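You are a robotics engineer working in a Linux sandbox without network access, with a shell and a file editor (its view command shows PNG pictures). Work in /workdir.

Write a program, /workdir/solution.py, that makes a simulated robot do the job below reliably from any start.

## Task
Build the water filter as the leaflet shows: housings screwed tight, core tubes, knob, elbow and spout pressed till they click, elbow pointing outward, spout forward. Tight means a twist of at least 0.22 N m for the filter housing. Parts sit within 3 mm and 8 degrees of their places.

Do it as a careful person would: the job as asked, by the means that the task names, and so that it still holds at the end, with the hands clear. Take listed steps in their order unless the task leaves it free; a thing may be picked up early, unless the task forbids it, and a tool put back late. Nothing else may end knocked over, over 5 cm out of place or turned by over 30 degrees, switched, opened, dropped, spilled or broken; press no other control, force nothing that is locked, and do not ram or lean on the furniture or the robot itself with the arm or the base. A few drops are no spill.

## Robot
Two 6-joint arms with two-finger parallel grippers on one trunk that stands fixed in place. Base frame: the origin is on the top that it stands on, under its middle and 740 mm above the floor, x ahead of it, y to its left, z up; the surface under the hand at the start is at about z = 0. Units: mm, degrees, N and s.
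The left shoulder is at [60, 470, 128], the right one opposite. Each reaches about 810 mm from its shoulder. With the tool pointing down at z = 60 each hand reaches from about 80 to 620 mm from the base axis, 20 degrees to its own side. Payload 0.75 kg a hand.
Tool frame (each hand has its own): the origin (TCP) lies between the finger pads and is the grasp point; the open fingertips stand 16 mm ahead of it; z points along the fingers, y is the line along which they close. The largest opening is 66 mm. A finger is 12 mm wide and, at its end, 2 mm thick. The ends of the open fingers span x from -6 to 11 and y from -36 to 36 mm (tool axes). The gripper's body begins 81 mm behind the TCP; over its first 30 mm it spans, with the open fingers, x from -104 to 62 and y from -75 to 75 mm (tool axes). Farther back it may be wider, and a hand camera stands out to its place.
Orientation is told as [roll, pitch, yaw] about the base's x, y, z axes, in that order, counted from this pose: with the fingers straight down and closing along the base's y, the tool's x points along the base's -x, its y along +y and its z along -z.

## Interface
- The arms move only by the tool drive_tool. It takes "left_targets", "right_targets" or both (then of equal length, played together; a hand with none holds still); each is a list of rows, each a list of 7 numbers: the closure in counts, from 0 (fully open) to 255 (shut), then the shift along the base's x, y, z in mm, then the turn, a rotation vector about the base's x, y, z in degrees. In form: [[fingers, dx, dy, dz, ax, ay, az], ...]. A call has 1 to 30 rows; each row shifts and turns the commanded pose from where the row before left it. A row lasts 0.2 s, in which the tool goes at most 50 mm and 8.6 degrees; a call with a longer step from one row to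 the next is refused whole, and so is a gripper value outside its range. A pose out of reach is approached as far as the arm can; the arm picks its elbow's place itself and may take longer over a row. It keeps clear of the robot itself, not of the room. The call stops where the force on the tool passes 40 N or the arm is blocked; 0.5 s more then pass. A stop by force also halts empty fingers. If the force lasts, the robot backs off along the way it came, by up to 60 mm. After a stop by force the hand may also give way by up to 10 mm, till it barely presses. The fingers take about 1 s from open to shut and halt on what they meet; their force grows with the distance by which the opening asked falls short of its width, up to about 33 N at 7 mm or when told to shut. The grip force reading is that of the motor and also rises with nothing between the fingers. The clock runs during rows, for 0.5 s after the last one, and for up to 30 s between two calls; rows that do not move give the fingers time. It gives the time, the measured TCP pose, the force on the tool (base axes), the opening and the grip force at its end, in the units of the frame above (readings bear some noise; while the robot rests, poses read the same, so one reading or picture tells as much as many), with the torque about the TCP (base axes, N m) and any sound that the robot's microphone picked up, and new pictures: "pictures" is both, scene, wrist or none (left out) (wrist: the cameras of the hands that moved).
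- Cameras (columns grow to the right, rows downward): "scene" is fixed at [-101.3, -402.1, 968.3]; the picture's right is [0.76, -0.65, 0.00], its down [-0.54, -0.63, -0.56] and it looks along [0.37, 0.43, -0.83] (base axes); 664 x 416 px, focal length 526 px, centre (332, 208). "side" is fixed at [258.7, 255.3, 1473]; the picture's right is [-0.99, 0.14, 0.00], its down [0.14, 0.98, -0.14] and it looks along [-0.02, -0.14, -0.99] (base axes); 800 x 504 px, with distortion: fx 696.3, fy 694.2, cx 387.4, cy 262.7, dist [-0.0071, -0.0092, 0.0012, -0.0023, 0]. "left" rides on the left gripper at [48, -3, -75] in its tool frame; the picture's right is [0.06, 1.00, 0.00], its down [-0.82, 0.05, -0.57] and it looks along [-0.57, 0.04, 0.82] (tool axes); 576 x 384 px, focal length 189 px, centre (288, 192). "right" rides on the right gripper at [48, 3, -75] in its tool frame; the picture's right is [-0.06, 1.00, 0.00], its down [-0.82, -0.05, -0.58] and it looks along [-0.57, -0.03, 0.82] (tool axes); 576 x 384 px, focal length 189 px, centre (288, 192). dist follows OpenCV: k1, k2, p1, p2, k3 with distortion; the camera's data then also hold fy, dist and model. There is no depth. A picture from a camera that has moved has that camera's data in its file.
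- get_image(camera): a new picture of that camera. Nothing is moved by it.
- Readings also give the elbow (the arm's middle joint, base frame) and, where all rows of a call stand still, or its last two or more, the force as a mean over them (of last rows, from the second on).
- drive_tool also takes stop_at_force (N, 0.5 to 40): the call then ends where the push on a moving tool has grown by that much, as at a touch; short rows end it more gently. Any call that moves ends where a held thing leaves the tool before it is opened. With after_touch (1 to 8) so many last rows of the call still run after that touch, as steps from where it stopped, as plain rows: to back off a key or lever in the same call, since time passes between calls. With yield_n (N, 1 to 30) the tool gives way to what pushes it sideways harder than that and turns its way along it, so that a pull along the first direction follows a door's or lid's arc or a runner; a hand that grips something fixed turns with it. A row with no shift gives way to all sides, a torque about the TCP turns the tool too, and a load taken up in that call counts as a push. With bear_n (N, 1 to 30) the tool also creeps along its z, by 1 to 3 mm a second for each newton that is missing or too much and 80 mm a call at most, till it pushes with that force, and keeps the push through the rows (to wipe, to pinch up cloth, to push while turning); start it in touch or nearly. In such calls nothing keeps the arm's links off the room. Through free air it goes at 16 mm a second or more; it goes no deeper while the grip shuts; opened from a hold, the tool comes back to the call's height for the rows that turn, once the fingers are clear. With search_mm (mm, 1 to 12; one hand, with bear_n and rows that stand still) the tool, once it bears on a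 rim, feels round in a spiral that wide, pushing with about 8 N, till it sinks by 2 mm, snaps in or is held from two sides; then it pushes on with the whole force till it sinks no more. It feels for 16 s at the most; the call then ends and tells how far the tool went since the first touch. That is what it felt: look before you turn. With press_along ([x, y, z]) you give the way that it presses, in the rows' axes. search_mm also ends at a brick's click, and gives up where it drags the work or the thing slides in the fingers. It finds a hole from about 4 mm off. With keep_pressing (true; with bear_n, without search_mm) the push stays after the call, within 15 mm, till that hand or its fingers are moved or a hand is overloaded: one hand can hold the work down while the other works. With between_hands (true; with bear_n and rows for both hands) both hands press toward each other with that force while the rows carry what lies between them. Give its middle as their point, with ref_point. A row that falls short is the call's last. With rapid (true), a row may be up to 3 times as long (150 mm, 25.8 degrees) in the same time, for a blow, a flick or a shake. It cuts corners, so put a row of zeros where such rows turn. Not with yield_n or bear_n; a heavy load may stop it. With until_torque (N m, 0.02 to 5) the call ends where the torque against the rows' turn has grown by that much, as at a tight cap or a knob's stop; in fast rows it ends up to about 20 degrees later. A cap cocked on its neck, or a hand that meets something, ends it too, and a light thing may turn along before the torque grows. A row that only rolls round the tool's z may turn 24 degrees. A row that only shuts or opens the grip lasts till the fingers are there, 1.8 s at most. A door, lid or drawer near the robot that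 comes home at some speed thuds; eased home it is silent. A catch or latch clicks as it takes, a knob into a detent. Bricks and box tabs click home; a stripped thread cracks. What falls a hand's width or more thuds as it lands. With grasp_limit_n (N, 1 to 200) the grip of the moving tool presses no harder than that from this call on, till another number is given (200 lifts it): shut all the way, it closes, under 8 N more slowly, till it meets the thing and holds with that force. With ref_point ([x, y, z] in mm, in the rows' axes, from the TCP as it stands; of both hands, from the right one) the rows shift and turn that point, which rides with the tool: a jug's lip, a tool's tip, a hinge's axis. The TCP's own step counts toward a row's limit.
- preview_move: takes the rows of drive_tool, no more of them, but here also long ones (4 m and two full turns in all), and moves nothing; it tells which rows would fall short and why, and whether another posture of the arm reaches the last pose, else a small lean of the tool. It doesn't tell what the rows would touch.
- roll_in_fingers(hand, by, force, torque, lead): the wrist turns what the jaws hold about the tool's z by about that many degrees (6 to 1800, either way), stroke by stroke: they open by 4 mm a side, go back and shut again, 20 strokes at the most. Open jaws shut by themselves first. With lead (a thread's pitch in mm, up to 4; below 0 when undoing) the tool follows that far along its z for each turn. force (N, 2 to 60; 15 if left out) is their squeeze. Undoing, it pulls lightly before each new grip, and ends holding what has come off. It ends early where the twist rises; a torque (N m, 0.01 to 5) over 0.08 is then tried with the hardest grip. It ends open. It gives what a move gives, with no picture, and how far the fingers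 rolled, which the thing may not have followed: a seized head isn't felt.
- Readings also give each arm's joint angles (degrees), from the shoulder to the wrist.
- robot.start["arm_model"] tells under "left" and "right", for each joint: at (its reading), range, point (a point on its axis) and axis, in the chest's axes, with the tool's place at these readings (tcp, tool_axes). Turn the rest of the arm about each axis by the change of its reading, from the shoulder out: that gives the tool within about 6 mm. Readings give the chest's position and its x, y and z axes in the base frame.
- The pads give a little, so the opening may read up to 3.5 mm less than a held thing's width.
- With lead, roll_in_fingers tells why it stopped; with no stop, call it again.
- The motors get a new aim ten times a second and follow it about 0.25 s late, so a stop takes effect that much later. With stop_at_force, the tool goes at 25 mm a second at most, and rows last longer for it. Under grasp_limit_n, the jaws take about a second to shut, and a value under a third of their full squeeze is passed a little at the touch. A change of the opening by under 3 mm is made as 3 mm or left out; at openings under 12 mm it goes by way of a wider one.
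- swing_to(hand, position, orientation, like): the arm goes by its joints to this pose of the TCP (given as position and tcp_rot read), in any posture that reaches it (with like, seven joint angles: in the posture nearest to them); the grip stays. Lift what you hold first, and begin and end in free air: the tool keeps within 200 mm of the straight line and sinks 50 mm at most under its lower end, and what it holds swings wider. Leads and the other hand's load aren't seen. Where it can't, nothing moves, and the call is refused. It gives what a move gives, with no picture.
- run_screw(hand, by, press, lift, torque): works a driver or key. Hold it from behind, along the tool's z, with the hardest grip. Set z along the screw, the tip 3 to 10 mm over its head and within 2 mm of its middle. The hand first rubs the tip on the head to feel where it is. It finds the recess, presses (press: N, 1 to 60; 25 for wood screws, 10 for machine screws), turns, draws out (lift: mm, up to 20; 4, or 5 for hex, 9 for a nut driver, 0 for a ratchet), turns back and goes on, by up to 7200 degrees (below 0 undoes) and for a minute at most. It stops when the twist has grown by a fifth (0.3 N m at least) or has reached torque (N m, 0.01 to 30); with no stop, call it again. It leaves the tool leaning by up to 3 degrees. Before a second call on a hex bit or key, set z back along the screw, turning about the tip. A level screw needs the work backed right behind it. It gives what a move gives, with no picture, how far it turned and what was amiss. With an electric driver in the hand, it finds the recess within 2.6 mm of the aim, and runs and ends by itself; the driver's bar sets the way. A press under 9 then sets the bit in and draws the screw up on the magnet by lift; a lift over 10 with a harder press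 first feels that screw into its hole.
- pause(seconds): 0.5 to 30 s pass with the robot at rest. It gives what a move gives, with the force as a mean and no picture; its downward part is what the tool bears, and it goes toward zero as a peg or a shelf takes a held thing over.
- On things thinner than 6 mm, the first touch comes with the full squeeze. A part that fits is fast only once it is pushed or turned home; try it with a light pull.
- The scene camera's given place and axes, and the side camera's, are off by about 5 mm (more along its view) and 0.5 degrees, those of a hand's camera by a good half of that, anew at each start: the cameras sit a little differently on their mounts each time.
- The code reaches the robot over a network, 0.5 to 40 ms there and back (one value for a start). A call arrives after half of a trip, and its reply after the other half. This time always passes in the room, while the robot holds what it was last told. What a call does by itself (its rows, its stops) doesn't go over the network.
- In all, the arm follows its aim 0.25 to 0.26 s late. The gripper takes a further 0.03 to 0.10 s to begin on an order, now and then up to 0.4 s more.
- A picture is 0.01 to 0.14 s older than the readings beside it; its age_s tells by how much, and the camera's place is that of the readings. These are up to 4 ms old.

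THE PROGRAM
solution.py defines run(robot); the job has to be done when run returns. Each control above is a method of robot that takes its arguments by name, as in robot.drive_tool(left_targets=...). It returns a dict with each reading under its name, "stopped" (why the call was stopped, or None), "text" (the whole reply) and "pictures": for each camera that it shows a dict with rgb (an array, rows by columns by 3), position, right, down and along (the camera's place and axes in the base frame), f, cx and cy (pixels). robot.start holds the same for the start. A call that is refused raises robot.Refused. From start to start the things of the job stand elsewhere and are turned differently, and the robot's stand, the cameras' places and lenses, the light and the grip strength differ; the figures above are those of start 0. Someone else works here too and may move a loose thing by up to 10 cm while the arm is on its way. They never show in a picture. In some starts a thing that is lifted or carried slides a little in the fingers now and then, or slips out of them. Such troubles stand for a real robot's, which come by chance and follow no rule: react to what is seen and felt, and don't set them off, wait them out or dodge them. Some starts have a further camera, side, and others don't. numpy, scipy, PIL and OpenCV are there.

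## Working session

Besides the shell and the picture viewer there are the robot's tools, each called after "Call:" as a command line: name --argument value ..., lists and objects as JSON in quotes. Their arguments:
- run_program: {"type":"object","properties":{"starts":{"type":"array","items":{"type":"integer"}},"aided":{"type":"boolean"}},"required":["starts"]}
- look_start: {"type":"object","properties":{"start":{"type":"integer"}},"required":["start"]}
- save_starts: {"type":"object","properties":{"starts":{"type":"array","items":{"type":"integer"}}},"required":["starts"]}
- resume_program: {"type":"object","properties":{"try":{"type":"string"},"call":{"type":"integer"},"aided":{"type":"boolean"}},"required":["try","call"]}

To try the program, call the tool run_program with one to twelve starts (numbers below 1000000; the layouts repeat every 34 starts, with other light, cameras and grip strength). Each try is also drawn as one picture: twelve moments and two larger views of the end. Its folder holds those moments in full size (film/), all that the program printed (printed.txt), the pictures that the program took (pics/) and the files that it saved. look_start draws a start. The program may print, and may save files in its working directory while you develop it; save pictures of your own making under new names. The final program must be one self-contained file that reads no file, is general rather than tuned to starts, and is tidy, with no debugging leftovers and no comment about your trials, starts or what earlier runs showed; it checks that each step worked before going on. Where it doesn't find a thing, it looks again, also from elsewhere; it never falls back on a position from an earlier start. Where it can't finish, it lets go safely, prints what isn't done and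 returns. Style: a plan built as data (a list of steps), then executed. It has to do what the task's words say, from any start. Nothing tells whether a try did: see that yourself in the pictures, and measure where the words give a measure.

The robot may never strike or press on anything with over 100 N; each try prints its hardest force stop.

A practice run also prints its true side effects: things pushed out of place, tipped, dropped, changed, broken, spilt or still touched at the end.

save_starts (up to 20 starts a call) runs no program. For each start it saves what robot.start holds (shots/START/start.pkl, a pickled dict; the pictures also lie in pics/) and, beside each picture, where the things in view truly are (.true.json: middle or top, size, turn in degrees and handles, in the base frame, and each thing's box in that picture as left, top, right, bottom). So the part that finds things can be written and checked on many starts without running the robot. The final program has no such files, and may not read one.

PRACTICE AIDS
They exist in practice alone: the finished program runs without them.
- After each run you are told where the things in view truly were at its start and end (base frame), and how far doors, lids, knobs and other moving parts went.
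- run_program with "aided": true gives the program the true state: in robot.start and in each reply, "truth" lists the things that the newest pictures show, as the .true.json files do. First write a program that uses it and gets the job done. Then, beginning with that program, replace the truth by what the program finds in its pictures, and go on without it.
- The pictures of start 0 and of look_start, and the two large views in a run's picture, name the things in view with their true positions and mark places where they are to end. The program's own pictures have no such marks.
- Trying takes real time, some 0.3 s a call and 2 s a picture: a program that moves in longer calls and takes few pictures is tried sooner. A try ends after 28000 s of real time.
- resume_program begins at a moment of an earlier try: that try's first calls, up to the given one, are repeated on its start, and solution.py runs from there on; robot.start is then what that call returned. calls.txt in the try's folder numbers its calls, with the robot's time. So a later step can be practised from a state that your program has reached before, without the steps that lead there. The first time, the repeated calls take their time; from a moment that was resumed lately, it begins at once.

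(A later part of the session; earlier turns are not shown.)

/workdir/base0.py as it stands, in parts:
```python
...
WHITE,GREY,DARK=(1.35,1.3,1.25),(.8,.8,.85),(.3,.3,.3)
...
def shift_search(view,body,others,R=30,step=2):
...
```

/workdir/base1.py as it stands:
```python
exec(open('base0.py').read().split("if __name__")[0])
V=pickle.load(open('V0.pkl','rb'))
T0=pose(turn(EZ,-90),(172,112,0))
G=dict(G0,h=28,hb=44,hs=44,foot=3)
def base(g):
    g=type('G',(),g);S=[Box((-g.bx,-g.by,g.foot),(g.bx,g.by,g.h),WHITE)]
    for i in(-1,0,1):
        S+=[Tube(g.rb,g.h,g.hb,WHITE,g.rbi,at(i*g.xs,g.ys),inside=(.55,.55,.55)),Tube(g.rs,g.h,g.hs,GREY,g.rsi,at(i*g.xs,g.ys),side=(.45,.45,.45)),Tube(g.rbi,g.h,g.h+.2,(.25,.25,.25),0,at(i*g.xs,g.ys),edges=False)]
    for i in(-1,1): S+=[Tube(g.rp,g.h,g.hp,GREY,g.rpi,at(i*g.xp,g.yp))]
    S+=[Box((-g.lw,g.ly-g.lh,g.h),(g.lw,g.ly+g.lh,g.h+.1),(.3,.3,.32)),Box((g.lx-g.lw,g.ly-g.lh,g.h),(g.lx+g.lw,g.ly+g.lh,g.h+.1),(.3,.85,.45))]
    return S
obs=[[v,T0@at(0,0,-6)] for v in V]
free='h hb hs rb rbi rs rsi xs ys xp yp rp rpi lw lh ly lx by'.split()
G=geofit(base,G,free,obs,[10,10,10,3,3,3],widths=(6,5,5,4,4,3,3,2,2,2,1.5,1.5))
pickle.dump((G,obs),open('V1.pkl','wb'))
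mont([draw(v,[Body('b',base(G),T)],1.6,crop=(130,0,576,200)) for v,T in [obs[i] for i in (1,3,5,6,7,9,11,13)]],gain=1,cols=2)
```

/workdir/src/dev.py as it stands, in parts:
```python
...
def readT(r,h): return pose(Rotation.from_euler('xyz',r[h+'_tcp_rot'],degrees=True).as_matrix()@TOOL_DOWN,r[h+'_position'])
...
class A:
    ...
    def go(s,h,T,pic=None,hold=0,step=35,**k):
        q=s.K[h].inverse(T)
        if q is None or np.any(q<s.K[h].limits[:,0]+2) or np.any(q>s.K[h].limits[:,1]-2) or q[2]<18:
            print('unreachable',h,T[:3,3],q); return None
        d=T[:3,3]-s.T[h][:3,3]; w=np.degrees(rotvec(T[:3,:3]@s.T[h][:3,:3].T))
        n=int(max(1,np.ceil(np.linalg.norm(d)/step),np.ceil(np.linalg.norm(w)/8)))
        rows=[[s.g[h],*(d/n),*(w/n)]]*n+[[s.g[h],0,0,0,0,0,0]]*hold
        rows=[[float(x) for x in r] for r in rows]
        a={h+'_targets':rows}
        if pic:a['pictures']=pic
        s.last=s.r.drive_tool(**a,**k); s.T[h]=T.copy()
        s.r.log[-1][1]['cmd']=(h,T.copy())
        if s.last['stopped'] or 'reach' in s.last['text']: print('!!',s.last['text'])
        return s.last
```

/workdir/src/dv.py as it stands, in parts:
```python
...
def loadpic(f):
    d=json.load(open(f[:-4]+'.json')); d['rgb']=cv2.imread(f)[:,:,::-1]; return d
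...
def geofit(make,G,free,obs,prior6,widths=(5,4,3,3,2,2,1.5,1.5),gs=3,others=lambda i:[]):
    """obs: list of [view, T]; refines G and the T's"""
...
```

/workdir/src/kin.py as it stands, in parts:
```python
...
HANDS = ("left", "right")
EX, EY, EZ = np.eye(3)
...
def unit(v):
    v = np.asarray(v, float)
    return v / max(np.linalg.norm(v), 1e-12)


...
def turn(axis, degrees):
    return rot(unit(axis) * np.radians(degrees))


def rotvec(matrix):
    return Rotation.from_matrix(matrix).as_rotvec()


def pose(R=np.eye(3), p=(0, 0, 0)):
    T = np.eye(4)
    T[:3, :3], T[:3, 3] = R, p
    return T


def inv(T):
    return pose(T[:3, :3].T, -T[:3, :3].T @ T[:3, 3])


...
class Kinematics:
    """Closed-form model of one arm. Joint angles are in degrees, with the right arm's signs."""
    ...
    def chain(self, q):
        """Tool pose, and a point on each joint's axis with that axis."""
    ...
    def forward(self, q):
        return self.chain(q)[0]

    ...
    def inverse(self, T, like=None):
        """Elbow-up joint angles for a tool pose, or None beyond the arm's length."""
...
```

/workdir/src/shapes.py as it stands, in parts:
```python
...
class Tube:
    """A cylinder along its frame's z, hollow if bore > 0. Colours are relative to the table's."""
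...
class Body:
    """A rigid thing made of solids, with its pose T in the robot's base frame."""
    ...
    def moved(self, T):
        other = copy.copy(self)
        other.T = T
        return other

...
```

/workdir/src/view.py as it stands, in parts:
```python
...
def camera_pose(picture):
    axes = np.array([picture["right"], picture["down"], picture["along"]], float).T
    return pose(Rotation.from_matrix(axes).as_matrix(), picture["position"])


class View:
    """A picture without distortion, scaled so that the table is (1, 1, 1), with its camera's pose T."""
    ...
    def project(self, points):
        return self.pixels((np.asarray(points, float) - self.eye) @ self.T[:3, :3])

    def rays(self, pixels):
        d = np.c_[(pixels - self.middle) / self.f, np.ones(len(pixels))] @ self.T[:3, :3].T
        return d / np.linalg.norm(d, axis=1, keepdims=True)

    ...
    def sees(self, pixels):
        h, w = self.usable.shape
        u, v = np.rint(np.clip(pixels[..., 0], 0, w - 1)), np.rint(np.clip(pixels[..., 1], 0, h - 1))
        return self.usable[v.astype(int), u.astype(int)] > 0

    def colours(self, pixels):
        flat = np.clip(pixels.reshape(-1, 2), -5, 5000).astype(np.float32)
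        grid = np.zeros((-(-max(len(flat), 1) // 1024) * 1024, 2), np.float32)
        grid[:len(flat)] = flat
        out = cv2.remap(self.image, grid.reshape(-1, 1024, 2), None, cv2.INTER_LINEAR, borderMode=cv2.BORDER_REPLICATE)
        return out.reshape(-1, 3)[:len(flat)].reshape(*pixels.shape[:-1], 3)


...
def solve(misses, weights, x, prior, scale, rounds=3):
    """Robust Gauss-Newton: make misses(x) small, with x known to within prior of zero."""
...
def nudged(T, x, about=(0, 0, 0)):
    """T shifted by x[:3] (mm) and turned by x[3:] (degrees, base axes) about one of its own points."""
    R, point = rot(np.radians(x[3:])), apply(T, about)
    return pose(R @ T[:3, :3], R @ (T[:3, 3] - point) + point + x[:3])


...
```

Call:
run_program --starts '[0,9,24,26]' --aided true

```text
start 0: the program ran to its end; ended at 198 s after 82 calls; force stops 0; side effects: none; picture: runs/006_start0/film.png
truly, at the start (base frame, mm): filter base middle [308.0, 10.0, 29.0], turned -90.0 degrees; seal ring middle [205.0, 358.0, 19.0], turned -80.0 degrees; white cartridge middle [268.0, -252.0, 35.0], turned 70.0 degrees; top disc middle [431.0, -78.0, 8.0], turned -8.0 degrees; seal ring middle [298.0, 375.0, 19.0], turned -80.0 degrees; black cartridge middle [478.0, -140.0, 35.0], turned 0.0 degrees; top disc middle [150.0, -1.0, 8.0], turned 37.0 degrees; seal ring middle [392.0, 391.0, 19.0], turned -80.0 degrees; green cartridge middle [189.0, -149.0, 35.0], turned 152.0 degrees; top disc middle [440.0, 6.0, 8.0], turned 3.0 degrees; inlet strainer middle [451.0, -393.0, 9.0], turned -61.0 degrees; check valve middle [485.0, -49.0, 9.0], turned 33.0 degrees; core tube middle [205.0, 269.0, 62.0], turned -80.0 degrees; filter housing middle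 [71.0, -149.0, 28.0], turned -92.0 degrees; core tube middle [260.0, 279.0, 62.0], turned -80.0 degrees; filter housing middle [376.0, -306.0, 28.0], turned -26.0 degrees
truly, at the end (base frame, mm): filter base middle [308.0, 10.0, 29.0], turned -90.0 degrees; seal ring middle [205.0, 358.0, 19.0], turned -80.0 degrees; white cartridge middle [268.0, -252.0, 35.0], turned 70.0 degrees; top disc middle [431.0, -78.0, 8.0], turned -8.0 degrees; seal ring middle [298.0, 375.0, 19.0], turned -80.0 degrees; black cartridge middle [478.0, -140.0, 35.0], turned 0.0 degrees; top disc middle [150.0, -1.0, 8.0], turned 37.0 degrees; seal ring middle [392.0, 391.0, 19.0], turned -80.0 degrees; green cartridge middle [189.0, -149.0, 35.0], turned 152.0 degrees; top disc middle [440.0, 6.0, 8.0], turned 3.0 degrees; inlet strainer middle [451.0, -393.0, 9.0], turned -61.0 degrees; check valve middle [485.0, -49.0, 9.0], turned 33.0 degrees; core tube middle [205.0, 269.0, 62.0], turned -80.0 degrees; filter housing middle [71.0, -149.0, 28.0], turned -92.0 degrees; core tube middle [260.0, 279.0, 62.0], turned -80.0 degrees; filter housing middle [376.0, -306.0, 28.0], turned -26.0 degrees

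start 9: the program ran to its end; ended at 195 s after 82 calls; force stops 0; side effects: none; picture: runs/006_start9/film.png
truly, at the start (base frame, mm): filter base middle [250.0, 48.0, 29.0], turned -92.0 degrees; seal ring middle [228.0, 382.0, 19.0], turned -90.0 degrees; white cartridge middle [374.0, -119.0, 35.0], turned -31.0 degrees; top disc middle [407.0, 208.0, 8.0], turned 13.0 degrees; seal ring middle [323.0, 382.0, 19.0], turned -90.0 degrees; black cartridge middle [75.0, -72.0, 35.0], turned 133.0 degrees; top disc middle [367.0, 97.0, 8.0], turned -100.0 degrees; seal ring middle [418.0, 382.0, 19.0], turned -90.0 degrees; green cartridge middle [337.0, -199.0, 35.0], turned -87.0 degrees; top disc middle [387.0, 2.0, 8.0], turned -167.0 degrees; inlet strainer middle [124.0, 4.0, 9.0], turned -19.0 degrees; check valve middle [422.0, 60.0, 9.0], turned 0.0 degrees; core tube middle [213.0, 295.0, 62.0], turned -90.0 degrees; filter housing middle [107.0, -314.0, 28.0], turned -167.0 degrees; core tube middle [268.0, 295.0, 62.0], turned -90.0 degrees; filter housing middle [251.0, -291.0, 28.0], turned -115.0 degrees
truly, at the end (base frame, mm): filter base middle [250.0, 48.0, 29.0], turned -92.0 degrees; seal ring middle [228.0, 382.0, 19.0], turned -90.0 degrees; white cartridge middle [374.0, -119.0, 35.0], turned -31.0 degrees; top disc middle [407.0, 208.0, 8.0], turned 13.0 degrees; seal ring middle [323.0, 382.0, 19.0], turned -90.0 degrees; black cartridge middle [75.0, -72.0, 35.0], turned 133.0 degrees; top disc middle [367.0, 97.0, 8.0], turned -100.0 degrees; seal ring middle [418.0, 382.0, 19.0], turned -90.0 degrees; green cartridge middle [337.0, -199.0, 35.0], turned -87.0 degrees; top disc middle [387.0, 2.0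, 8.0], turned -167.0 degrees; inlet strainer middle [124.0, 4.0, 9.0], turned -19.0 degrees; check valve middle [422.0, 60.0, 9.0], turned 0.0 degrees; core tube middle [213.0, 295.0, 62.0], turned -90.0 degrees; filter housing middle [107.0, -314.0, 28.0], turned -167.0 degrees; core tube middle [268.0, 295.0, 62.0], turned -90.0 degrees; filter housing middle [251.0, -291.0, 28.0], turned -115.0 degrees

start 24: the program ran to its end; ended at 192 s after 82 calls; force stops 0; side effects: none; picture: runs/006_start24/film.png
truly, at the start (base frame, mm): filter base middle [172.0, 112.0, 29.0], turned -90.0 degrees; seal ring middle [227.0, 446.0, 19.0], turned -90.0 degrees; white cartridge middle [396.0, -31.0, 35.0], turned -23.0 degrees; top disc middle [374.0, 264.0, 8.0], turned 119.0 degrees; seal ring middle [322.0, 446.0, 19.0], turned -90.0 degrees; black cartridge middle [409.0, -154.0, 35.0], turned -53.0 degrees; top disc middle [306.0, -21.0, 8.0], turned 38.0 degrees; seal ring middle [417.0, 445.0, 19.0], turned -90.0 degrees; green cartridge middle [425.0, 40.0, 35.0], turned -45.0 degrees; top disc middle [447.0, 176.0, 8.0], turned 8.0 degrees; inlet strainer middle [89.0, -86.0, 9.0], turned 16.0 degrees; check valve middle [256.0, -86.0, 9.0], turned 65.0 degrees; core tube middle [211.0, 360.0, 62.0], turned -90.0 degrees; filter housing middle [102.0, -218.0, 28.0], turned -20.0 degrees; core tube middle [266.0, 359.0, 62.0], turned -90.0 degrees; filter housing middle [296.0, -161.0, 28.0], turned -178.0 degrees
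truly, at the end (base frame, mm): filter base middle [172.0, 112.0, 29.0], turned -90.0 degrees; seal ring middle [227.0, 446.0, 19.0], turned -90.0 degrees; white cartridge middle [396.0, -31.0, 35.0], turned -23.0 degrees; top disc middle [374.0, 264.0, 8.0], turned 119.0 degrees; seal ring middle [322.0, 446.0, 19.0], turned -90.0 degrees; black cartridge middle [409.0, -154.0, 35.0], turned -53.0 degrees; top disc middle [306.0, -21.0, 8.0], turned 38.0 degrees; seal ring middle [417.0, 445.0, 19.0], turned -90.0 degrees; green cartridge middle [425.0, 40.0, 35.0], turned -45.0 degrees; top disc middle [447.0, 176.0, 8.0], turned 8.0 degrees; inlet strainer middle [89.0, -86.0, 9.0], turned 16.0 degrees; check valve middle [256.0, -86.0, 9.0], turned 65.0 degrees; core tube middle [211.0, 360.0, 62.0], turned -90.0 degrees; filter housing middle [102.0, -218.0, 28.0], turned -20.0 degrees; core tube middle [266.0, 359.0, 62.0], turned -90.0 degrees; filter housing middle [296.0, -161.0, 28.0], turned -178.0 degrees

start 26: the program ran to its end; ended at 196 s after 82 calls; force stops 0; side effects: none; picture: runs/006_start26/film.png
truly, at the start (base frame, mm): filter base middle [288.0, 66.0, 29.0], turned -89.0 degrees; seal ring middle [278.0, 382.0, 19.0], turned -90.0 degrees; white cartridge middle [236.0, -188.0, 35.0], turned 171.0 degrees; top disc middle [606.0, 385.0, 8.0], turned 135.0 degrees; seal ring middle [373.0, 382.0, 19.0], turned -90.0 degrees; black cartridge middle [499.0, 34.0, 35.0], turned 92.0 degrees; top disc middle [426.0, 102.0, 8.0], turned 133.0 degrees; seal ring middle [468.0, 382.0, 19.0], turned -90.0 degrees; green cartridge middle [491.0, -283.0, 35.0], turned -9.0 degrees; top disc middle [158.0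, 97.0, 8.0], turned -47.0 degrees; inlet strainer middle [389.0, -39.0, 9.0], turned -3.0 degrees; check valve middle [399.0, -85.0, 9.0], turned -56.0 degrees; core tube middle [263.0, 295.0, 62.0], turned -90.0 degrees; filter housing middle [157.0, -320.0, 28.0], turned 76.0 degrees; core tube middle [318.0, 295.0, 62.0], turned -90.0 degrees; filter housing middle [365.0, -276.0, 28.0], turned -131.0 degrees
truly, at the end (base frame, mm): filter base middle [288.0, 66.0, 29.0], turned -89.0 degrees; seal ring middle [278.0, 382.0, 19.0], turned -90.0 degrees; white cartridge middle [236.0, -188.0, 35.0], turned 171.0 degrees; top disc middle [606.0, 385.0, 8.0], turned 135.0 degrees; seal ring middle [373.0, 382.0, 19.0], turned -90.0 degrees; black cartridge middle [499.0, 34.0, 35.0], turned 92.0 degrees; top disc middle [426.0, 102.0, 8.0], turned 133.0 degrees; seal ring middle [468.0, 382.0, 19.0], turned -90.0 degrees; green cartridge middle [491.0, -283.0, 35.0], turned -9.0 degrees; top disc middle [158.0, 97.0, 8.0], turned -47.0 degrees; inlet strainer middle [389.0, -39.0, 9.0], turned -3.0 degrees; check valve middle [399.0, -85.0, 9.0], turned -56.0 degrees; core tube middle [263.0, 295.0, 62.0], turned -90.0 degrees; filter housing middle [157.0, -320.0, 28.0], turned 76.0 degrees; core tube middle [318.0, 295.0, 62.0], turned -90.0 degrees; filter housing middle [365.0, -276.0, 28.0], turned -131.0 degrees
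```

```bash
cd /workdir; cat > cal0.py <<'E'
exec(open('base1.py').read().split("obs=[[")[0])
G,_=pickle.load(open('V1.pkl','rb'))
def base(g):
    g=type('G',(),g);S=[Box((-g.bx,-g.by,g.foot),(g.bx,g.by,g.h),WHITE)]
    for i in(-1,0,1):
        S+=[Tube(g.rb,g.h,g.hb,WHITE,g.rbi,at(i*g.xs,g.ys),inside=(.5,.5,.5),side=(1.8,1.75,1.7)),Tube(g.rs,g.h,g.hs,GREY,g.rsi,at(i*g.xs,g.ys),side=(.45,.45,.45)),Tube(g.rbi,g.h,g.h+.2,(.25,.25,.25),0,at(i*g.xs,g.ys),edges=False)]
    for i in(-1,1): S+=[Tube(g.rp,g.h,g.hp,GREY,g.rpi,at(i*g.xp,g.yp)),Tube(g.rpi,g.h,g.h+.2,(.2,.2,.2),0,at(i*g.xp,g.yp),edges=False)]
    S+=[Box((-g.lw,g.ly-g.lh,g.h),(g.lw,g.ly+g.lh,g.h+.1),(.3,.3,.32)),Box((g.lx-g.lw,g.ly-g.lh,g.h),(g.lx+g.lw,g.ly+g.lh,g.h+.1),(.3,.85,.45))]
    return S
G.update(xs=85,bx=163.6)
def tablewhite(pics):
    C=[]
    for p in pics:
        v=View(p);X,Y=np.meshgrid(np.arange(60,480,12.),np.arange(-400,250,12.));uv=v.project(np.c_[X.ravel(),Y.ravel(),0*X.ravel()])
        c=v.colours(uv[v.sees(uv)&(uv[:,1]<145)]);C.append(c)
    c=np.vstack(C);c=c[(c.min(1)>.6*c.max(1))&(c.mean(1)>40)]
    return np.percentile(c,45,axis=0)
if __name__=='__main__':
  out={}
  for s in(0,9,24,26):
    d=f'runs/006_start{s}';L=pickle.load(open(d+'/log.pkl','rb'))
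    t=[t for t in L[0][2]['truth'] if t['name']=='filter base'][0]
    B=Body('base',base(G),pose(turn(EZ,t['yaw']),(*t['centre'][:2],0)))
    for h in HANDS:
        F=sorted(glob.glob(f'{d}/pics/*_{h}.png'))[1:];P=[loadpic(f) for f in F];w=tablewhite(P)
        R=[(k,r) for n,k,r,_ in L[1:] if h in (r.get('pictures') or {})];assert len(R)==len(F)
        K=Kinematics(L[0][2],h);rows=[];corr=np.eye(4)
        for p,(k,r) in zip(P,R):
            v=View(p,white=w);C0=v.T.copy();v.T=C0@corr
            v.usable[cv2.dilate(((v.image.mean(2)<.3)&(np.arange(384)[:,None]>140)).astype('uint8'),np.ones((5,5)))>0]=0
            sc,T=shift_search(v,B,[],30,3)
            T,a,m=fit([v],B.moved(T),[],[20,20,20,8,8,8],widths=(6,5,4,3,2.5,2,1.5,1.5))
            v.T=B.T@inv(T)@v.T
            if a>.7*m and m>200: corr=inv(C0)@v.T
            rows.append(dict(v=v,C0=C0,a=a,m=m,r=r,cmd=k['cmd'][1]))
        print(s,h,w,[int(100*x['a']/max(x['m'],1)) for x in rows])
        obs=[[x['v'],B.T] for x in rows if x['a']>.7*x['m'] and x['m']>200]
        geofit(base,G,'hb hs rb rbi rs rsi ys xp yp rp rpi lw lh ly lx by bx hp'.split(),obs,[5,5,5,2,2,2],widths=(2,1.5,1.5))
        for x in rows: x['C']=x.pop('v').T
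        out[s,h]=(K,rows)
  pickle.dump(out,open('cal0.pkl','wb'))
E
time python3 cal0.py
```

```text
0 left [ 94.6 100.8  99.1] [96, 80, 89, 76, 92, 86, 94, 81, 82, 89, 76, 96, 90, 85, 85, 78, 77, 95, 95, 76, 98, 82, 81, 75, 80, 78, 90, 85, 85, 95, 94, 15, 95, 84, 90, 43]
rms 0.25 hb=44.87(0.04) hs=44.86(0.06) rb=23.27(0.02) rbi=19.54(0.01) rs=11.06(0.02) rsi=5.64(0.03) ys=18.61(0.03) xp=142.84(0.04) yp=18.57(0.04) rp=13.33(0.02) rpi=8.52(0.03) lw=31.80(0.03) lh=10.99(0.01) ly=-38.43(0.02) lx=85.32(0.06) by=61.43(0.02) bx=163.55(0.05) hp=58.14(0.07)
0 right [113.17 125.41 125.66] [94, 77, 81, 86, 64, 83, 97, 94, 76, 85, 80, 80, 96, 84, 81, 78, 74, 77, 76, 89, 89, 79, 81, 78, 73, 98, 85, 92, 93, 94, 88, 91, 100, 60, 88, 88]
rms 0.24 hb=44.57(0.04) hs=44.68(0.06) rb=23.32(0.02) rbi=19.32(0.02) rs=11.12(0.02) rsi=5.48(0.04) ys=19.16(0.03) xp=142.82(0.04) yp=19.10(0.04) rp=13.34(0.02) rpi=8.41(0.03) lw=31.81(0.02) lh=10.84(0.01) ly=-37.81(0.03) lx=84.99(0.03) by=61.45(0.03) bx=163.83(0.05) hp=57.77(0.07)
9 left [82.73 89.75 88.47] [80, 84, 81, 92, 78, 89, 94, 80, 84, 83, 79, 88, 93, 78, 95, 97, 95, 93, 81, 91, 88, 89, 92, 58, 89, 89, 80, 94, 87, 91, 96, 87, 100, 96, 93, 86]
rms 0.24 hb=44.84(0.05) hs=44.80(0.06) rb=23.27(0.02) rbi=19.53(0.01) rs=11.07(0.02) rsi=5.47(0.03) ys=18.32(0.03) xp=142.80(0.04) yp=18.28(0.04) rp=13.31(0.02) rpi=8.55(0.03) lw=31.80(0.02) lh=10.96(0.01) ly=-38.75(0.02) lx=85.15(0.05) by=61.34(0.02) bx=163.28(0.05) hp=58.06(0.07)
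9 right [ 96.22 102.05  98.7 ] [94, 96, 83, 86, 86, 87, 81, 97, 90, 79, 87, 93, 91, 89, 84, 88, 92, 82, 79, 99, 95, 96, 95, 82, 95, 97, 90, 97, 96, 88, 93, 96, 94, 83, 84, 78]
rms 0.24 hb=44.78(0.05) hs=44.79(0.06) rb=23.21(0.02) rbi=19.43(0.01) rs=11.09(0.02) rsi=5.55(0.03) ys=18.49(0.03) xp=142.88(0.04) yp=18.52(0.04) rp=13.36(0.02) rpi=8.50(0.03) lw=31.89(0.02) lh=10.95(0.01) ly=-38.53(0.02) lx=84.95(0.03) by=61.39(0.02) bx=163.54(0.05) hp=58.01(0.07)
24 left [89.95 94.12 92.98] [82, 95, 94, 89, 89, 90, 81, 84, 91, 85, 93, 96, 83, 84, 76, 86, 87, 93, 94, 79, 94, 94, 88, 77, 95, 95, 78, 96, 80, 98, 78, 99, 99, 93, 97, 97]
rms 0.25 hb=44.99(0.06) hs=44.90(0.07) rb=23.24(0.02) rbi=19.25(0.01) rs=11.22(0.02) rsi=5.28(0.03) ys=17.90(0.03) xp=142.80(0.04) yp=17.97(0.04) rp=13.13(0.02) rpi=8.38(0.04) lw=31.68(0.03) lh=10.76(0.01) ly=-39.18(0.02) lx=85.18(0.06) by=61.43(0.02) bx=163.74(0.05) hp=58.83(0.08)
24 right [78.12 92.09 96.62] [92, 87, 87, 98, 93, 93, 94, 98, 93, 88, 94, 81, 92, 87, 87, 90, 82, 87, 94, 90, 83, 83, 88, 85, 82, 87, 92, 62, 77, 97, 88, 100, 96, 88, 54, 94]
rms 0.23 hb=44.94(0.05) hs=44.90(0.06) rb=23.07(0.02) rbi=19.42(0.02) rs=11.09(0.02) rsi=5.53(0.04) ys=17.57(0.03) xp=142.88(0.04) yp=17.55(0.04) rp=13.33(0.02) rpi=8.43(0.03) lw=31.89(0.03) lh=10.90(0.01) ly=-39.34(0.03) lx=84.86(0.04) by=61.06(0.03) bx=164.10(0.05) hp=58.22(0.09)
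26 left [86.34 89.78 89.45] [73, 90, 87, 83, 89, 79, 88, 94, 88, 85, 81, 92, 97, 84, 90, 83, 83, 87, 85, 96, 86, 96, 97, 87, 84, 93, 96, 93, 95, 97, 100, 86, 91, 100, 89, 98]
rms 0.26 hb=44.73(0.04) hs=44.72(0.05) rb=23.32(0.02) rbi=19.41(0.01) rs=11.10(0.02) rsi=5.49(0.03) ys=18.66(0.03) xp=142.77(0.04) yp=18.58(0.04) rp=13.28(0.02) rpi=8.39(0.03) lw=31.80(0.03) lh=10.87(0.01) ly=-38.40(0.03) lx=85.24(0.05) by=61.39(0.03) bx=163.50(0.05) hp=58.05(0.06)
26 right [183.54 198.93 198.41] [96, 87, 85, 81, 87, 71, 90, 89, 68, 81, 81, 68, 93, 83, 77, 93, 91, 81, 78, 72, 77, 76, 76, 74, 97, 86, 95, 77, 87, 92, 85, 90, 94, 92, 77, 70]
rms 0.26 hb=44.54(0.05) hs=44.59(0.06) rb=23.37(0.02) rbi=19.13(0.02) rs=11.16(0.02) rsi=5.35(0.04) ys=18.95(0.03) xp=142.78(0.04) yp=18.94(0.04) rp=13.29(0.02) rpi=8.37(0.03) lw=31.59(0.02) lh=10.67(0.01) ly=-38.04(0.03) lx=85.01(0.03) by=61.62(0.03) bx=163.95(0.05) hp=57.64(0.07)
real	1m0.977s
user	1m5.509s
sys	0m1.623s
```

```bash
cd /workdir; cat > cal1.py <<'E'
exec(open('base0.py').read().split("if __name__")[0])
from scipy.optimize import least_squares
D=pickle.load(open('cal0.pkl','rb'))
def gravity(K,q):
    T,P,A=K.chain(q)
    m=[(0.8,(P[1]+P[2])/2,2),(0.45,P[2]+(P[3]-P[2])*.4,3),(0.4,P[2]+(P[3]-P[2])*.85,4),(0.15,P[3]+T[:3,2]*40,5),(0.5,T[:3,3]-T[:3,2]*110-T[:3,0]*15,6)]
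    return np.array([sum(np.cross(p-P[j],[0,0,-9.81*w])@A[j] for w,p,l in m if l>j) for j in range(6)])/1000
import matplotlib
E
cat > cal1.py <<'E'
exec(open('base0.py').read().split("if __name__")[0])
from scipy.optimize import least_squares
D=pickle.load(open('cal0.pkl','rb'))
def gravity(K,q):
    T,P,A=K.chain(q)
    m=[(0.8,(P[1]+P[2])/2,2),(0.45,P[2]+(P[3]-P[2])*.4,3),(0.4,P[2]+(P[3]-P[2])*.85,4),(0.15,P[3]+T[:3,2]*40,5),(0.5,T[:3,3]-T[:3,2]*110-T[:3,0]*15,6)]
    return np.array([sum(np.cross(p-P[j],[0,0,-9.81*w])@A[j] for w,p,l in m if l>j) for j in range(6)])/1000
for (s,h),(K,rows) in D.items():
    M=np.mean([inv(readT(x['r'],h))@x['C0'] for x in rows],axis=0);M[:3,:3]=Rotation.from_matrix(M[:3,:3]).as_matrix()
    Q=np.array([K.inverse(readT(x['r'],h)) for x in rows]);dirs=np.sign(np.diff(Q,axis=0,prepend=Q[:1]))
    ok=[i for i,x in enumerate(rows) if x['a']>.72*x['m'] and x['m']>300 and i]
    g=np.array([gravity(K,q) for q in Q]);C=[x['C'] for x in rows]
    print('=====',s,h,len(ok),M[:3,3])
    for name,mask in (('off',[1,0,0,0]),('off+g',[1,1,0,0]),('off+g+sg',[1,1,1,0]),('all',[1,1,1,1])):
        def res(x,raw=False):
            W=nudged(np.eye(4),np.r_[x[24:27],0,0,x[27]],(280,0,0));Mx=nudged(M,x[28:34]);out=[]
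            for i in ok:
                q=Q[i]+x[:6]+mask[1]*x[6:12]*g[i]+mask[2]*x[12:18]*np.tanh(g[i]/.02)+mask[3]*x[18:24]*dirs[i]
                A=K.forward(q)@Mx;Bb=W@C[i]
                out.append(np.r_[A[:3,3]-Bb[:3,3],np.degrees(rotvec(A[:3,:3]@Bb[:3,:3].T))])
            out=np.array(out)
            if raw: return out
            return np.r_[(out/[1,1,1,.3,.3,.3]).ravel(),x/np.r_[[4]*6,[2]*6,[1]*12,1,1,1,.3,3,3,3,.3,.3,.3]]
        x=least_squares(res,np.zeros(34),loss='soft_l1').x
        print(name,'rms',res(x,True).std(0))
        if name in('all','off'): print('   off',x[:6],'g',x[6:12],'sg',x[12:18],'\n   dir',x[18:24],'W',x[24:28],'M',x[28:])
E
time python3 cal1.py
```

```text
===== 0 left 26 [ 47.95  -2.83 -76.07]
off rms [1.45 1.23 1.99 0.3  0.35 0.23]
   off [ 0.89 -0.63  0.41 -0.9   1.56  3.07] g [-0.  0. -0.  0. -0.  0.] sg [ 0.  0.  0.  0. -0.  0.] 
   dir [ 0. -0. -0. -0. -0.  0.] W [-0.45  0.03  0.04  0.89] M [ 1.82  1.    2.55  0.18 -0.1   0.  ]
off+g rms [1.45 1.22 2.   0.3  0.35 0.23]
off+g+sg rms [1.46 1.23 2.   0.3  0.34 0.22]
all rms [1.44 1.22 1.99 0.29 0.34 0.21]
   off [ 0.88 -0.73 -0.8  -0.9   1.69  3.06] g [ 0.    0.03  0.36 -0.29 -0.48  0.07] sg [-0.   -0.04 -0.05  0.08 -0.01 -0.16] 
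   dir [ 0.04 -0.02  0.01  0.07 -0.02  0.04] W [-0.49  0.1   0.04  0.9 ] M [ 1.73  1.02  2.59  0.16 -0.15  0.  ]
===== 0 right 26 [ 47.61   3.06 -74.68]
off rms [0.94 0.47 0.93 0.18 0.16 0.08]
   off [ 1.19 -0.05  0.47 -2.6  -0.98 -0.98] g [ 0. -0. -0. -0. -0. -0.] sg [ 0. -0.  0.  0. -0. -0.] 
   dir [-0.  0.  0.  0. -0.  0.] W [ 0.34 -0.13  0.39  0.7 ] M [-0.32  0.33  3.29  0.36  0.09 -0.01]
off+g rms [0.92 0.49 0.91 0.16 0.18 0.08]
off+g+sg rms [0.91 0.48 0.92 0.16 0.19 0.08]
all rms [0.83 0.49 0.93 0.15 0.18 0.08]
   off [ 1.19 -0.26 -0.5  -2.6  -1.01 -0.98] g [-0.    0.04  0.28 -0.46  0.15 -0.04] sg [ 0.   -0.02 -0.03  0.07  0.04  0.01] 
   dir [ 0.03 -0.06 -0.02  0.01  0.   -0.01] W [ 0.35 -0.12  0.27  0.69] M [-0.46  0.42  3.58  0.35  0.06 -0.01]
===== 9 left 26 [ 48.08  -3.13 -76.16]
off rms [1.54 0.98 1.13 0.29 0.4  0.14]
   off [-0.68 -0.15  0.1   0.19 -1.48 -2.44] g [-0. -0. -0. -0. -0.  0.] sg [-0.  0. -0.  0.  0.  0.] 
   dir [-0.  0.  0.  0.  0. -0.] W [ 1.45 -2.99 -0.01 -0.98] M [-0.9   0.41  0.72  0.   -0.14 -0.01]
off+g rms [1.6  0.98 1.08 0.29 0.39 0.14]
off+g+sg rms [1.59 1.   1.08 0.28 0.39 0.13]
all rms [1.39 0.97 0.99 0.27 0.38 0.2 ]
   off [-0.65 -0.42  2.42  0.2  -1.5  -2.52] g [ 0.    0.02 -0.65  0.09  0.21 -0.02] sg [ 0.   -0.03  0.13 -0.08  0.08  0.03] 
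   dir [ 0.13 -0.01  0.05  0.07  0.06 -0.06] W [ 1.34 -2.05  0.12 -0.87] M [-0.88  0.26  1.26  0.   -0.1  -0.01]
===== 9 right 25 [ 47.62   3.06 -74.51]
off rms [1.17 0.55 0.81 0.2  0.26 0.08]
   off [ 0.92  0.4  -0.12 -2.83  0.36 -5.14] g [ 0. -0.  0.  0. -0.  0.] sg [ 0. -0.  0. -0.  0. -0.] 
   dir [-0. -0.  0.  0.  0.  0.] W [ 0.17 -0.31 -0.23  0.33] M [ 0.37 -3.75  2.15  0.05 -0.13  0.  ]
off+g rms [1.15 0.59 0.8  0.18 0.27 0.08]
off+g+sg rms [1.16 0.58 0.79 0.18 0.26 0.08]
all rms [1.07 0.63 0.79 0.18 0.26 0.09]
   off [ 0.93  0.6   0.2  -2.82  0.09 -5.12] g [ 0.   -0.03 -0.11 -0.2   0.3  -0.02] sg [-0.    0.04  0.01 -0.    0.21 -0.09] 
   dir [ 0.05  0.    0.01 -0.02 -0.   -0.  ] W [ 0.23 -0.16 -0.28  0.33] M [ 0.46 -3.84  1.94  0.05 -0.13  0.  ]
===== 24 left 24 [ 47.02  -3.54 -76.2 ]
off rms [0.63 0.74 0.99 0.18 0.19 0.1 ]
   off [-1.88  0.44 -0.42  6.86  1.68 -0.3 ] g [-0.  0.  0.  0. -0.  0.] sg [ 0.  0.  0.  0. -0.  0.] 
   dir [-0.  0.  0.  0. -0. -0.] W [-0.95  6.23  0.23  0.21] M [ 0.05  2.41 -0.03  0.1  -0.04 -0.02]
off+g rms [0.63 0.75 1.02 0.16 0.18 0.09]
off+g+sg rms [0.62 0.78 1.02 0.15 0.18 0.08]
all rms [0.6  0.81 0.95 0.14 0.18 0.08]
   off [-1.87  0.35 -1.17  6.87  1.75 -0.25] g [-0.    0.02  0.24 -0.38 -0.72  0.04] sg [ 0.    0.02 -0.07 -0.04 -0.13 -0.13] 
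   dir [ 0.02 -0.04 -0.02 -0.02 -0.08  0.02] W [-0.9   6.22  0.3   0.19] M [ 0.2   2.41 -0.24  0.12  0.03 -0.02]
===== 24 right 27 [ 48.13   2.96 -74.51]
off rms [1.09 0.57 0.99 0.15 0.28 0.09]
   off [-1.38 -0.42 -0.11  3.37  0.42 -2.66] g [ 0.  0. -0. -0.  0. -0.] sg [-0. -0. -0. -0.  0.  0.] 
   dir [-0. -0.  0. -0. -0.  0.] W [ 0.12  2.6   0.03 -0.35] M [ 0.29 -1.75  3.65 -0.02 -0.19  0.  ]
off+g rms [1.11 0.56 0.86 0.16 0.26 0.08]
off+g+sg rms [1.15 0.56 0.86 0.16 0.24 0.09]
all rms [1.03 0.61 0.84 0.15 0.24 0.09]
   off [-1.44 -0.64  2.96  3.39  0.31 -2.72] g [ 0.    0.02 -0.84  0.56  0.5  -0.02] sg [ 0.   -0.04  0.15 -0.05  0.02 -0.11] 
   dir [ 0.05 -0.02 -0.02  0.02 -0.04  0.  ] W [ 0.07  1.59  0.2  -0.37] M [ 0.51 -1.65  3.64  0.   -0.23 -0.  ]
===== 26 left 26 [ 46.8   -3.04 -75.87]
off rms [1.66 0.77 1.33 0.23 0.37 0.13]
   off [-1.82 -0.3   0.49  2.79 -2.83 -0.66] g [ 0.  0.  0.  0. -0. -0.] sg [-0.  0. -0. -0.  0. -0.] 
   dir [ 0.  0. -0. -0. -0. -0.] W [ 1.4  -2.11 -0.05 -1.07] M [-0.38  1.26  5.07 -0.25  0.39 -0.01]
off+g rms [1.71 0.71 1.3  0.22 0.36 0.13]
off+g+sg rms [1.72 0.71 1.3  0.21 0.36 0.12]
all rms [1.71 0.69 1.3  0.21 0.35 0.13]
   off [-1.79 -0.84 -1.17  2.78 -2.62 -0.65] g [ 0.    0.07  0.52  0.32 -0.02  0.  ] sg [ 0.   -0.05 -0.07  0.06 -0.03 -0.05] 
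   dir [ 0.05 -0.   -0.    0.01 -0.05 -0.03] W [ 1.11 -1.15 -0.14 -1.03] M [-0.56  1.17  6.14 -0.27  0.34 -0.01]
===== 26 right 25 [ 47.92   2.59 -74.7 ]
off rms [0.61 0.61 0.86 0.17 0.14 0.1 ]
   off [-0.35  0.11  0.02 -0.31  1.53  0.13] g [ 0.  0. -0. -0.  0.  0.] sg [ 0. -0. -0.  0.  0. -0.] 
   dir [-0. -0.  0. -0. -0.  0.] W [-0.65 -0.51 -0.78 -0.42] M [-0.75  0.78 -0.94  0.17 -0.01 -0.01]
off+g rms [0.61 0.59 0.87 0.17 0.14 0.1 ]
off+g+sg rms [0.61 0.59 0.87 0.17 0.14 0.1 ]
all rms [0.57 0.61 0.86 0.17 0.14 0.1 ]
   off [-0.36 -0.12 -0.11 -0.32  1.52  0.13] g [ 0.    0.03  0.04 -0.1  -0.16 -0.08] sg [ 0.   -0.01 -0.01  0.01  0.09 -0.02] 
   dir [ 0.01 -0.02 -0.01 -0.   -0.06 -0.01] W [-0.74 -0.68 -0.69 -0.41] M [-0.69  0.82 -0.64  0.15  0.01 -0.01]
real	0m53.510s
user	0m53.587s
sys	0m0.068s
```

```bash
cd /workdir; cat > fing0.py <<'E'
exec(open('base0.py').read().split("if __name__")[0])
ims=[]
for s,h in((26,'right'),):
    d=f'runs/006_start{s}';L=pickle.load(open(d+'/log.pkl','rb'))
    F=sorted(glob.glob(f'{d}/pics/*_{h}.png'))[1:];R=[(k,r) for n,k,r,_ in L[1:] if h in (r.get('pictures') or {})]
    print([(r[h+'_width'],k[h+'_targets'][0][0],r[h+'_gripper_force']) for k,r in R[:13]])
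    im=np.percentile([cv2.imread(f) for f in F[12:]],75,axis=0)
    ims=[(255*(im/255)**.6).astype('uint8')]+[(255*(cv2.imread(F[i])/255)**.6).astype('uint8') for i in (3,5)]
a=cv2.resize(ims[0][120:],None,fx=2.5,fy=2.5,interpolation=cv2.INTER_CUBIC)
for x in range(0,576,20): cv2.putText(a,str(x),(int(x*2.5),12),0,.35,(0,0,255));cv2.line(a,(int(x*2.5),0),(int(x*2.5),5),(0,0,255))
for y in range(120,384,20): cv2.putText(a,str(y),(720,int((y-120)*2.5)),0,.35,(0,0,255));cv2.line(a,(710,int((y-120)*2.5)),(718,int((y-120)*2.5)),(0,0,255))
b=cv2.resize(np.hstack([i[120:] for i in ims[1:]]),(1440,330))
cv2.imwrite('v/a.png',np.vstack([a,b]))
E
python3 fing0.py
```

```text
[(66.0, 0.0, 0.1), (66.0, 0.0, 0.0), (49.9, 60.0, 0.0), (35.0, 120.0, 0.0), (19.0, 180.0, 0.1), (0.0, 255.0, 26.4), (66.0, 0.0, 0.1), (66.0, 0.0, 0.0), (49.9, 60.0, 0.2), (35.0, 120.0, 0.1), (19.0, 180.0, 0.1), (0.0, 255.0, 25.9), (65.5, 0.0, 0.1)]
```

View /workdir/v/a.png

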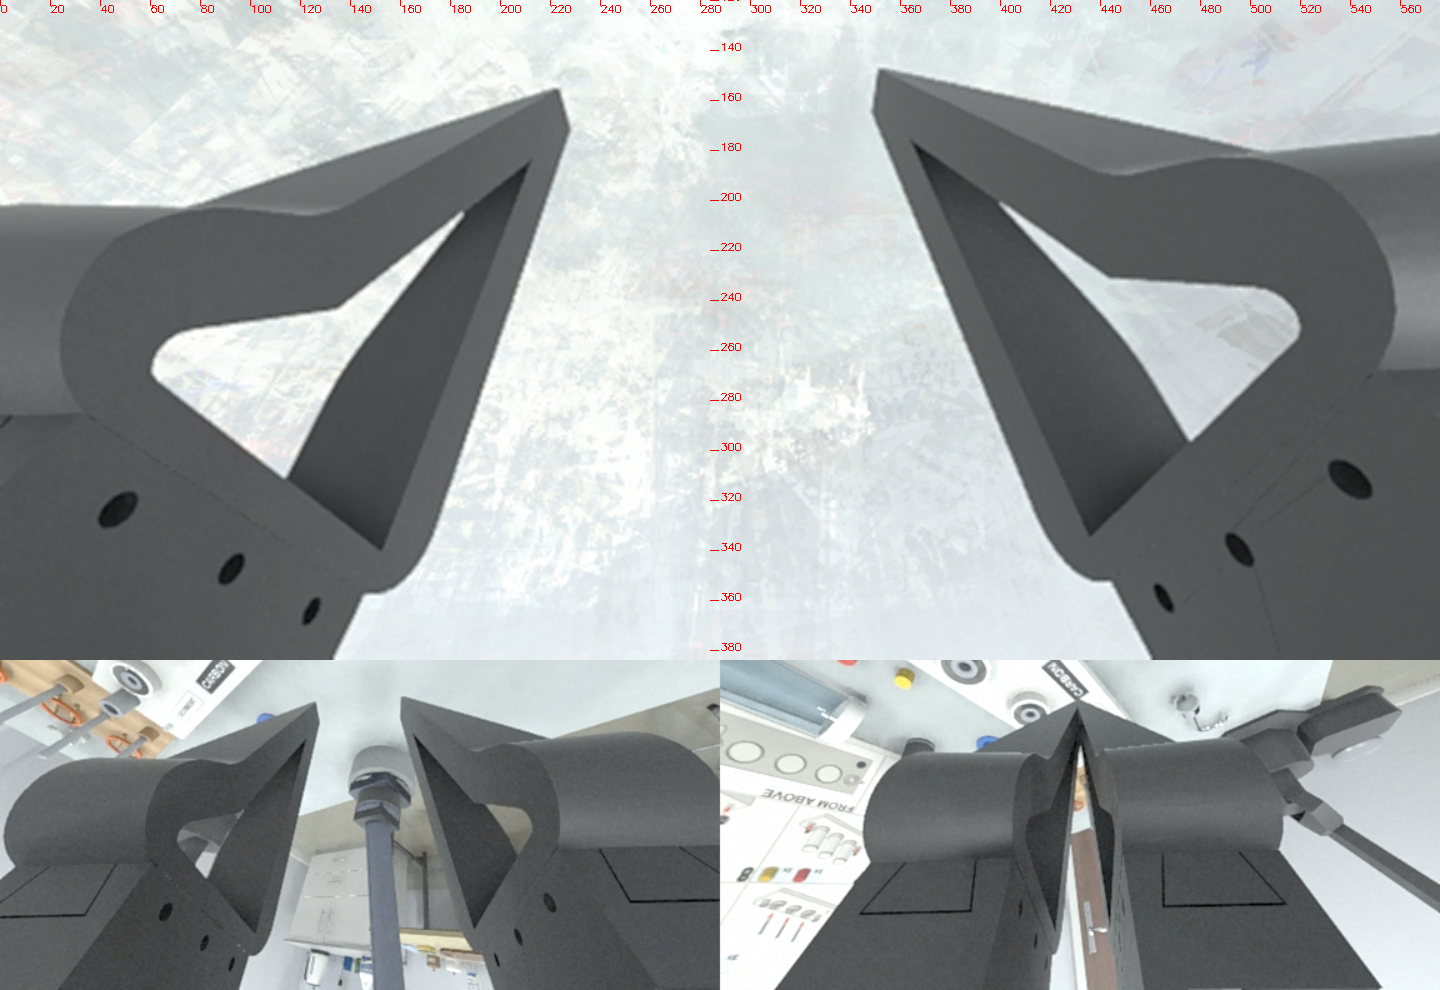

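```bash
cd /workdir; cat > fing1.py <<'E'
exec(open('base0.py').read().split("if __name__")[0])
from scipy.optimize import least_squares
D=pickle.load(open('cal0.pkl','rb'))
def mount(r,h): return inv(readT(r,h))@camera_pose(r['pictures'][h])
K,rows=D[26,'right'];M=np.mean([inv(readT(x['r'],'right'))@x['C0'] for x in rows],axis=0);M[:3,:3]=Rotation.from_matrix(M[:3,:3]).as_matrix()
M=nudged(M,np.array([-0.75,0.78,-0.94,0.17,-0.01,-0.01]))
v=View(loadpic('runs/006_start26/pics/000_right.png'),M)
for y,pts in((-33,[(223,156),(228,172),(173,337),(160,355),(135,205),(90,205),(50,218),(25,255),(35,285),(212,185),(153,340),(136,244),(62,265)]),(33,[(351.5,148),(349,165),(416,335),(430,351),(440,190),(490,184),(530,194),(557,235),(550,268),(365,177),(436,333),(443,231),(519,248)])):
    d=v.rays(np.array(pts,float)-.3);print(y,(v.eye+d*((y-v.eye[1])/d[:,1:2]))[:,[0,2]].round(1).tolist())
E
python3 fing1.py
```

```text
-33 [[8.1, 15.1], [-1.8, 15.9], [-15.3, -55.7], [-12.8, -60.3], [22.2, -42.4], [28.1, -49.7], [30.0, -55.1], [27.9, -60.0], [23.8, -61.9], [3.8, -5.8], [-7.1, -58.8], [15.1, -47.7], [23.3, -58.4]]
33 [[8.7, 15.2], [-0.9, 15.3], [-13.1, -56.9], [-10.0, -60.9], [23.6, -43.8], [29.9, -51.4], [31.5, -56.2], [29.0, -60.8], [25.3, -62.5], [5.1, -7.4], [-4.0, -59.4], [16.9, -48.8], [24.7, -59.2]]
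```

```bash
cd /workdir; cat > fing2.py <<'E'
exec(open('base0.py').read().split("if __name__")[0])
from scipy.optimize import least_squares
from scipy.sparse import lil_matrix
D=pickle.load(open('cal0.pkl','rb'))
V0=np.array([[27,22,-48],[8.4,0,15.3],[-1.4,0,15.6],[-14.2,0,-56]],float)
def pts(V,w):
    P=[];Tn=[]
    for sg in(1,-1):
        U=(V+[0,w/2,0])*[1,sg,1]
        for a,b,t in((0,1,np.linspace(.15,.93,16)),(1,2,np.linspace(.25,.75,4)),(2,3,np.linspace(.06,.9,16))):
            P.append(U[a]+t[:,None]*(U[b]-U[a]));Tn.append(np.tile(sg*unit(U[b]-U[a]),(len(t),1)))
    return np.vstack(P),np.vstack(Tn)
def match(v,M,V,w,width):
    v.T=M;P,Tn=pts(V,w);uv=v.project(P);t=v.project(P+.2*Tn)-uv;n=np.c_[-t[:,1],t[:,0]]/np.linalg.norm(t,axis=1,keepdims=True)
    S=np.arange(-width,width+.1,.5)[:,None,None];g=v.colours(uv+(S+1)*n).mean(-1)-v.colours(uv+(S-1)*n).mean(-1)
    inner=v.colours(uv+(S-2)*n).mean(-1)
    g=g*(inner<.45*v.colours(uv+(S+2)*n).mean(-1))
    k=g[1:-1].argmax(0)+1;i=np.arange(len(k));a,b,c=g[k-1,i],g[k,i],g[k+1,i]
    s=S[k,0,0]+.25*np.clip((a-c)/np.minimum(a-2*b+c,-1e-6),-1,1)
    return uv+s[:,None]*n,n,(b>15)*1.
groups=[]
for (s,h),(K,rows) in D.items():
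    M=np.mean([inv(readT(x['r'],h))@x['C0'] for x in rows],axis=0);M[:3,:3]=Rotation.from_matrix(M[:3,:3]).as_matrix()
    F=sorted(glob.glob(f'runs/006_start{s}/pics/*_{h}.png'))[1:]
    groups.append((M,[(View(loadpic(f)),x['r'][h+'_width']) for f,x in list(zip(F,rows))[:12] if x['r'][h+'_width']>15],(s,h)))
for s in range(34):
    d=pickle.load(open(f'shots/{s}/start.pkl','rb'))
    for h in HANDS: groups.append((inv(readT(d,h))@camera_pose(d['pictures'][h]),[(View(d['pictures'][h]),66.)],(s,h)))
x=np.zeros(12+6*len(groups));pr=np.r_[[5]*12,[3,3,3,.3,.3,.3]*len(groups)];pr[4]=pr[7]=1;pr[2]=pr[11]=.1
for width in(16,10,5,3,2):
    Mt=[[match(v,nudged(M,x[12+6*i:18+6*i]),V0+x[:12].reshape(4,3),w,width) for v,w in vs] for i,(M,vs,_) in enumerate(groups)]
    def rg(x,i):
        M,vs,_=groups[i];o=[]
        for (v,w),(f,n,wt) in zip(vs,Mt[i]):
            v.T=nudged(M,x[12+6*i:18+6*i]);o.append(wt*np.sum((v.project(pts(V0+x[:12].reshape(4,3),w)[0])-f)*n,1)/np.sqrt(len(vs)))
        return np.concatenate(o)
    for it in range(3):
        H=np.diag(1/pr**2);g=H@x;al=[]
        for i in range(len(groups)):
            r=rg(x,i);idx=np.r_[:12,12+6*i:18+6*i];J=np.array([(rg(x+np.eye(len(x))[k]*1e-3,i)-r)/1e-3 for k in idx]).T
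            w=2/(1+(r/(.3*width))**2)**2;H[np.ix_(idx,idx)]+=(J.T*w)@J;g[idx]+=J.T@(w*r);al.append(r[r!=0])
        x-=np.linalg.solve(H,g)
    print(width,np.median(abs(np.concatenate(al[8:]))),(V0+x[:12].reshape(4,3)).round(2).tolist())
X=x[12:].reshape(-1,6)
for i in range(8): print(groups[i][2],X[i])
for k in(0,1): print(X[8+k::2].mean(0),X[8+k::2].std(0),np.mean([g[0][:3,3] for g in groups[8+k::2]],0),np.std([g[0][:3,3] for g in groups[8+k::2]],0))
print([X[8+2*s+k] for s in (0,9,24,26) for k in (0,1)])
E
time python3 fing2.py
```

```text
16 0.181870613632639 [[20.89, 33.44, -48.02], [8.91, -0.09, 14.78], [-1.41, -0.06, 15.03], [-24.82, 5.84, -55.93]]
10 0.12412538324015815 [[20.71, 31.54, -48.0], [8.47, 0.28, 16.21], [-1.58, 0.08, 15.7], [-27.03, 7.04, -56.0]]
5 0.09184727966029052 [[21.05, 30.01, -48.0], [8.32, 0.47, 16.71], [-1.43, -0.01, 15.38], [-27.05, 7.06, -56.0]]
3 0.08675627124598638 [[21.06, 29.92, -48.0], [8.32, 0.49, 16.78], [-1.37, -0.05, 15.31], [-27.15, 7.11, -56.0]]
2 0.08502963958033738 [[21.08, 29.81, -48.0], [8.32, 0.49, 16.77], [-1.36, -0.05, 15.28], [-27.19, 7.14, -56.0]]
(0, 'left') [ 1.41  1.13  0.51  0.04 -0.02 -0.08]
(0, 'right') [-0.33 -0.01  3.01  0.23  0.12  0.09]
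(9, 'left') [-1.38  0.29  0.08 -0.1  -0.04 -0.16]
(9, 'right') [ 0.01 -3.39  1.27  0.06  0.01  0.29]
(24, 'left') [-0.7   1.86  0.88 -0.05  0.15 -0.16]
(24, 'right') [-0.39 -1.88  3.21  0.11 -0.05  0.09]
(26, 'left') [-0.32  1.29  3.91 -0.25  0.32 -0.2 ]
(26, 'right') [-1.01  0.89 -1.19  0.13  0.02  0.23]
[ 0.55 -0.13  0.4  -0.06 -0.01 -0.14] [2.22 1.84 2.54 0.13 0.09 0.13] [ 47.54  -2.74 -76.1 ] [0.64 0.58 0.19]
[-0.27  0.03 -0.84  0.08 -0.01  0.06] [2.25 1.92 3.04 0.12 0.09 0.15] [ 47.59   2.92 -74.51] [0.29 0.3  0.18]
[array([ 1.3 ,  0.52,  0.4 ,  0.11, -0.06, -0.07]), array([-0.44, -0.36,  3.38,  0.2 ,  0.02,  0.15]), array([-1.19, -0.74, -0.04, -0.1 , -0.05, -0.17]), array([-0.08, -3.59,  1.45,  0.09,  0.01,  0.29]), array([-1.89,  2.21,  0.88, -0.02,  0.04, -0.03]), array([-0.29, -1.49,  3.41,  0.15,  0.  ,  0.06]), array([-0.6 ,  2.  ,  4.2 , -0.31,  0.28, -0.16]), array([-0.32,  0.99, -1.57,  0.1 ,  0.11,  0.18])]
real	0m6.212s
user	0m6.029s
sys	0m0.303s
```

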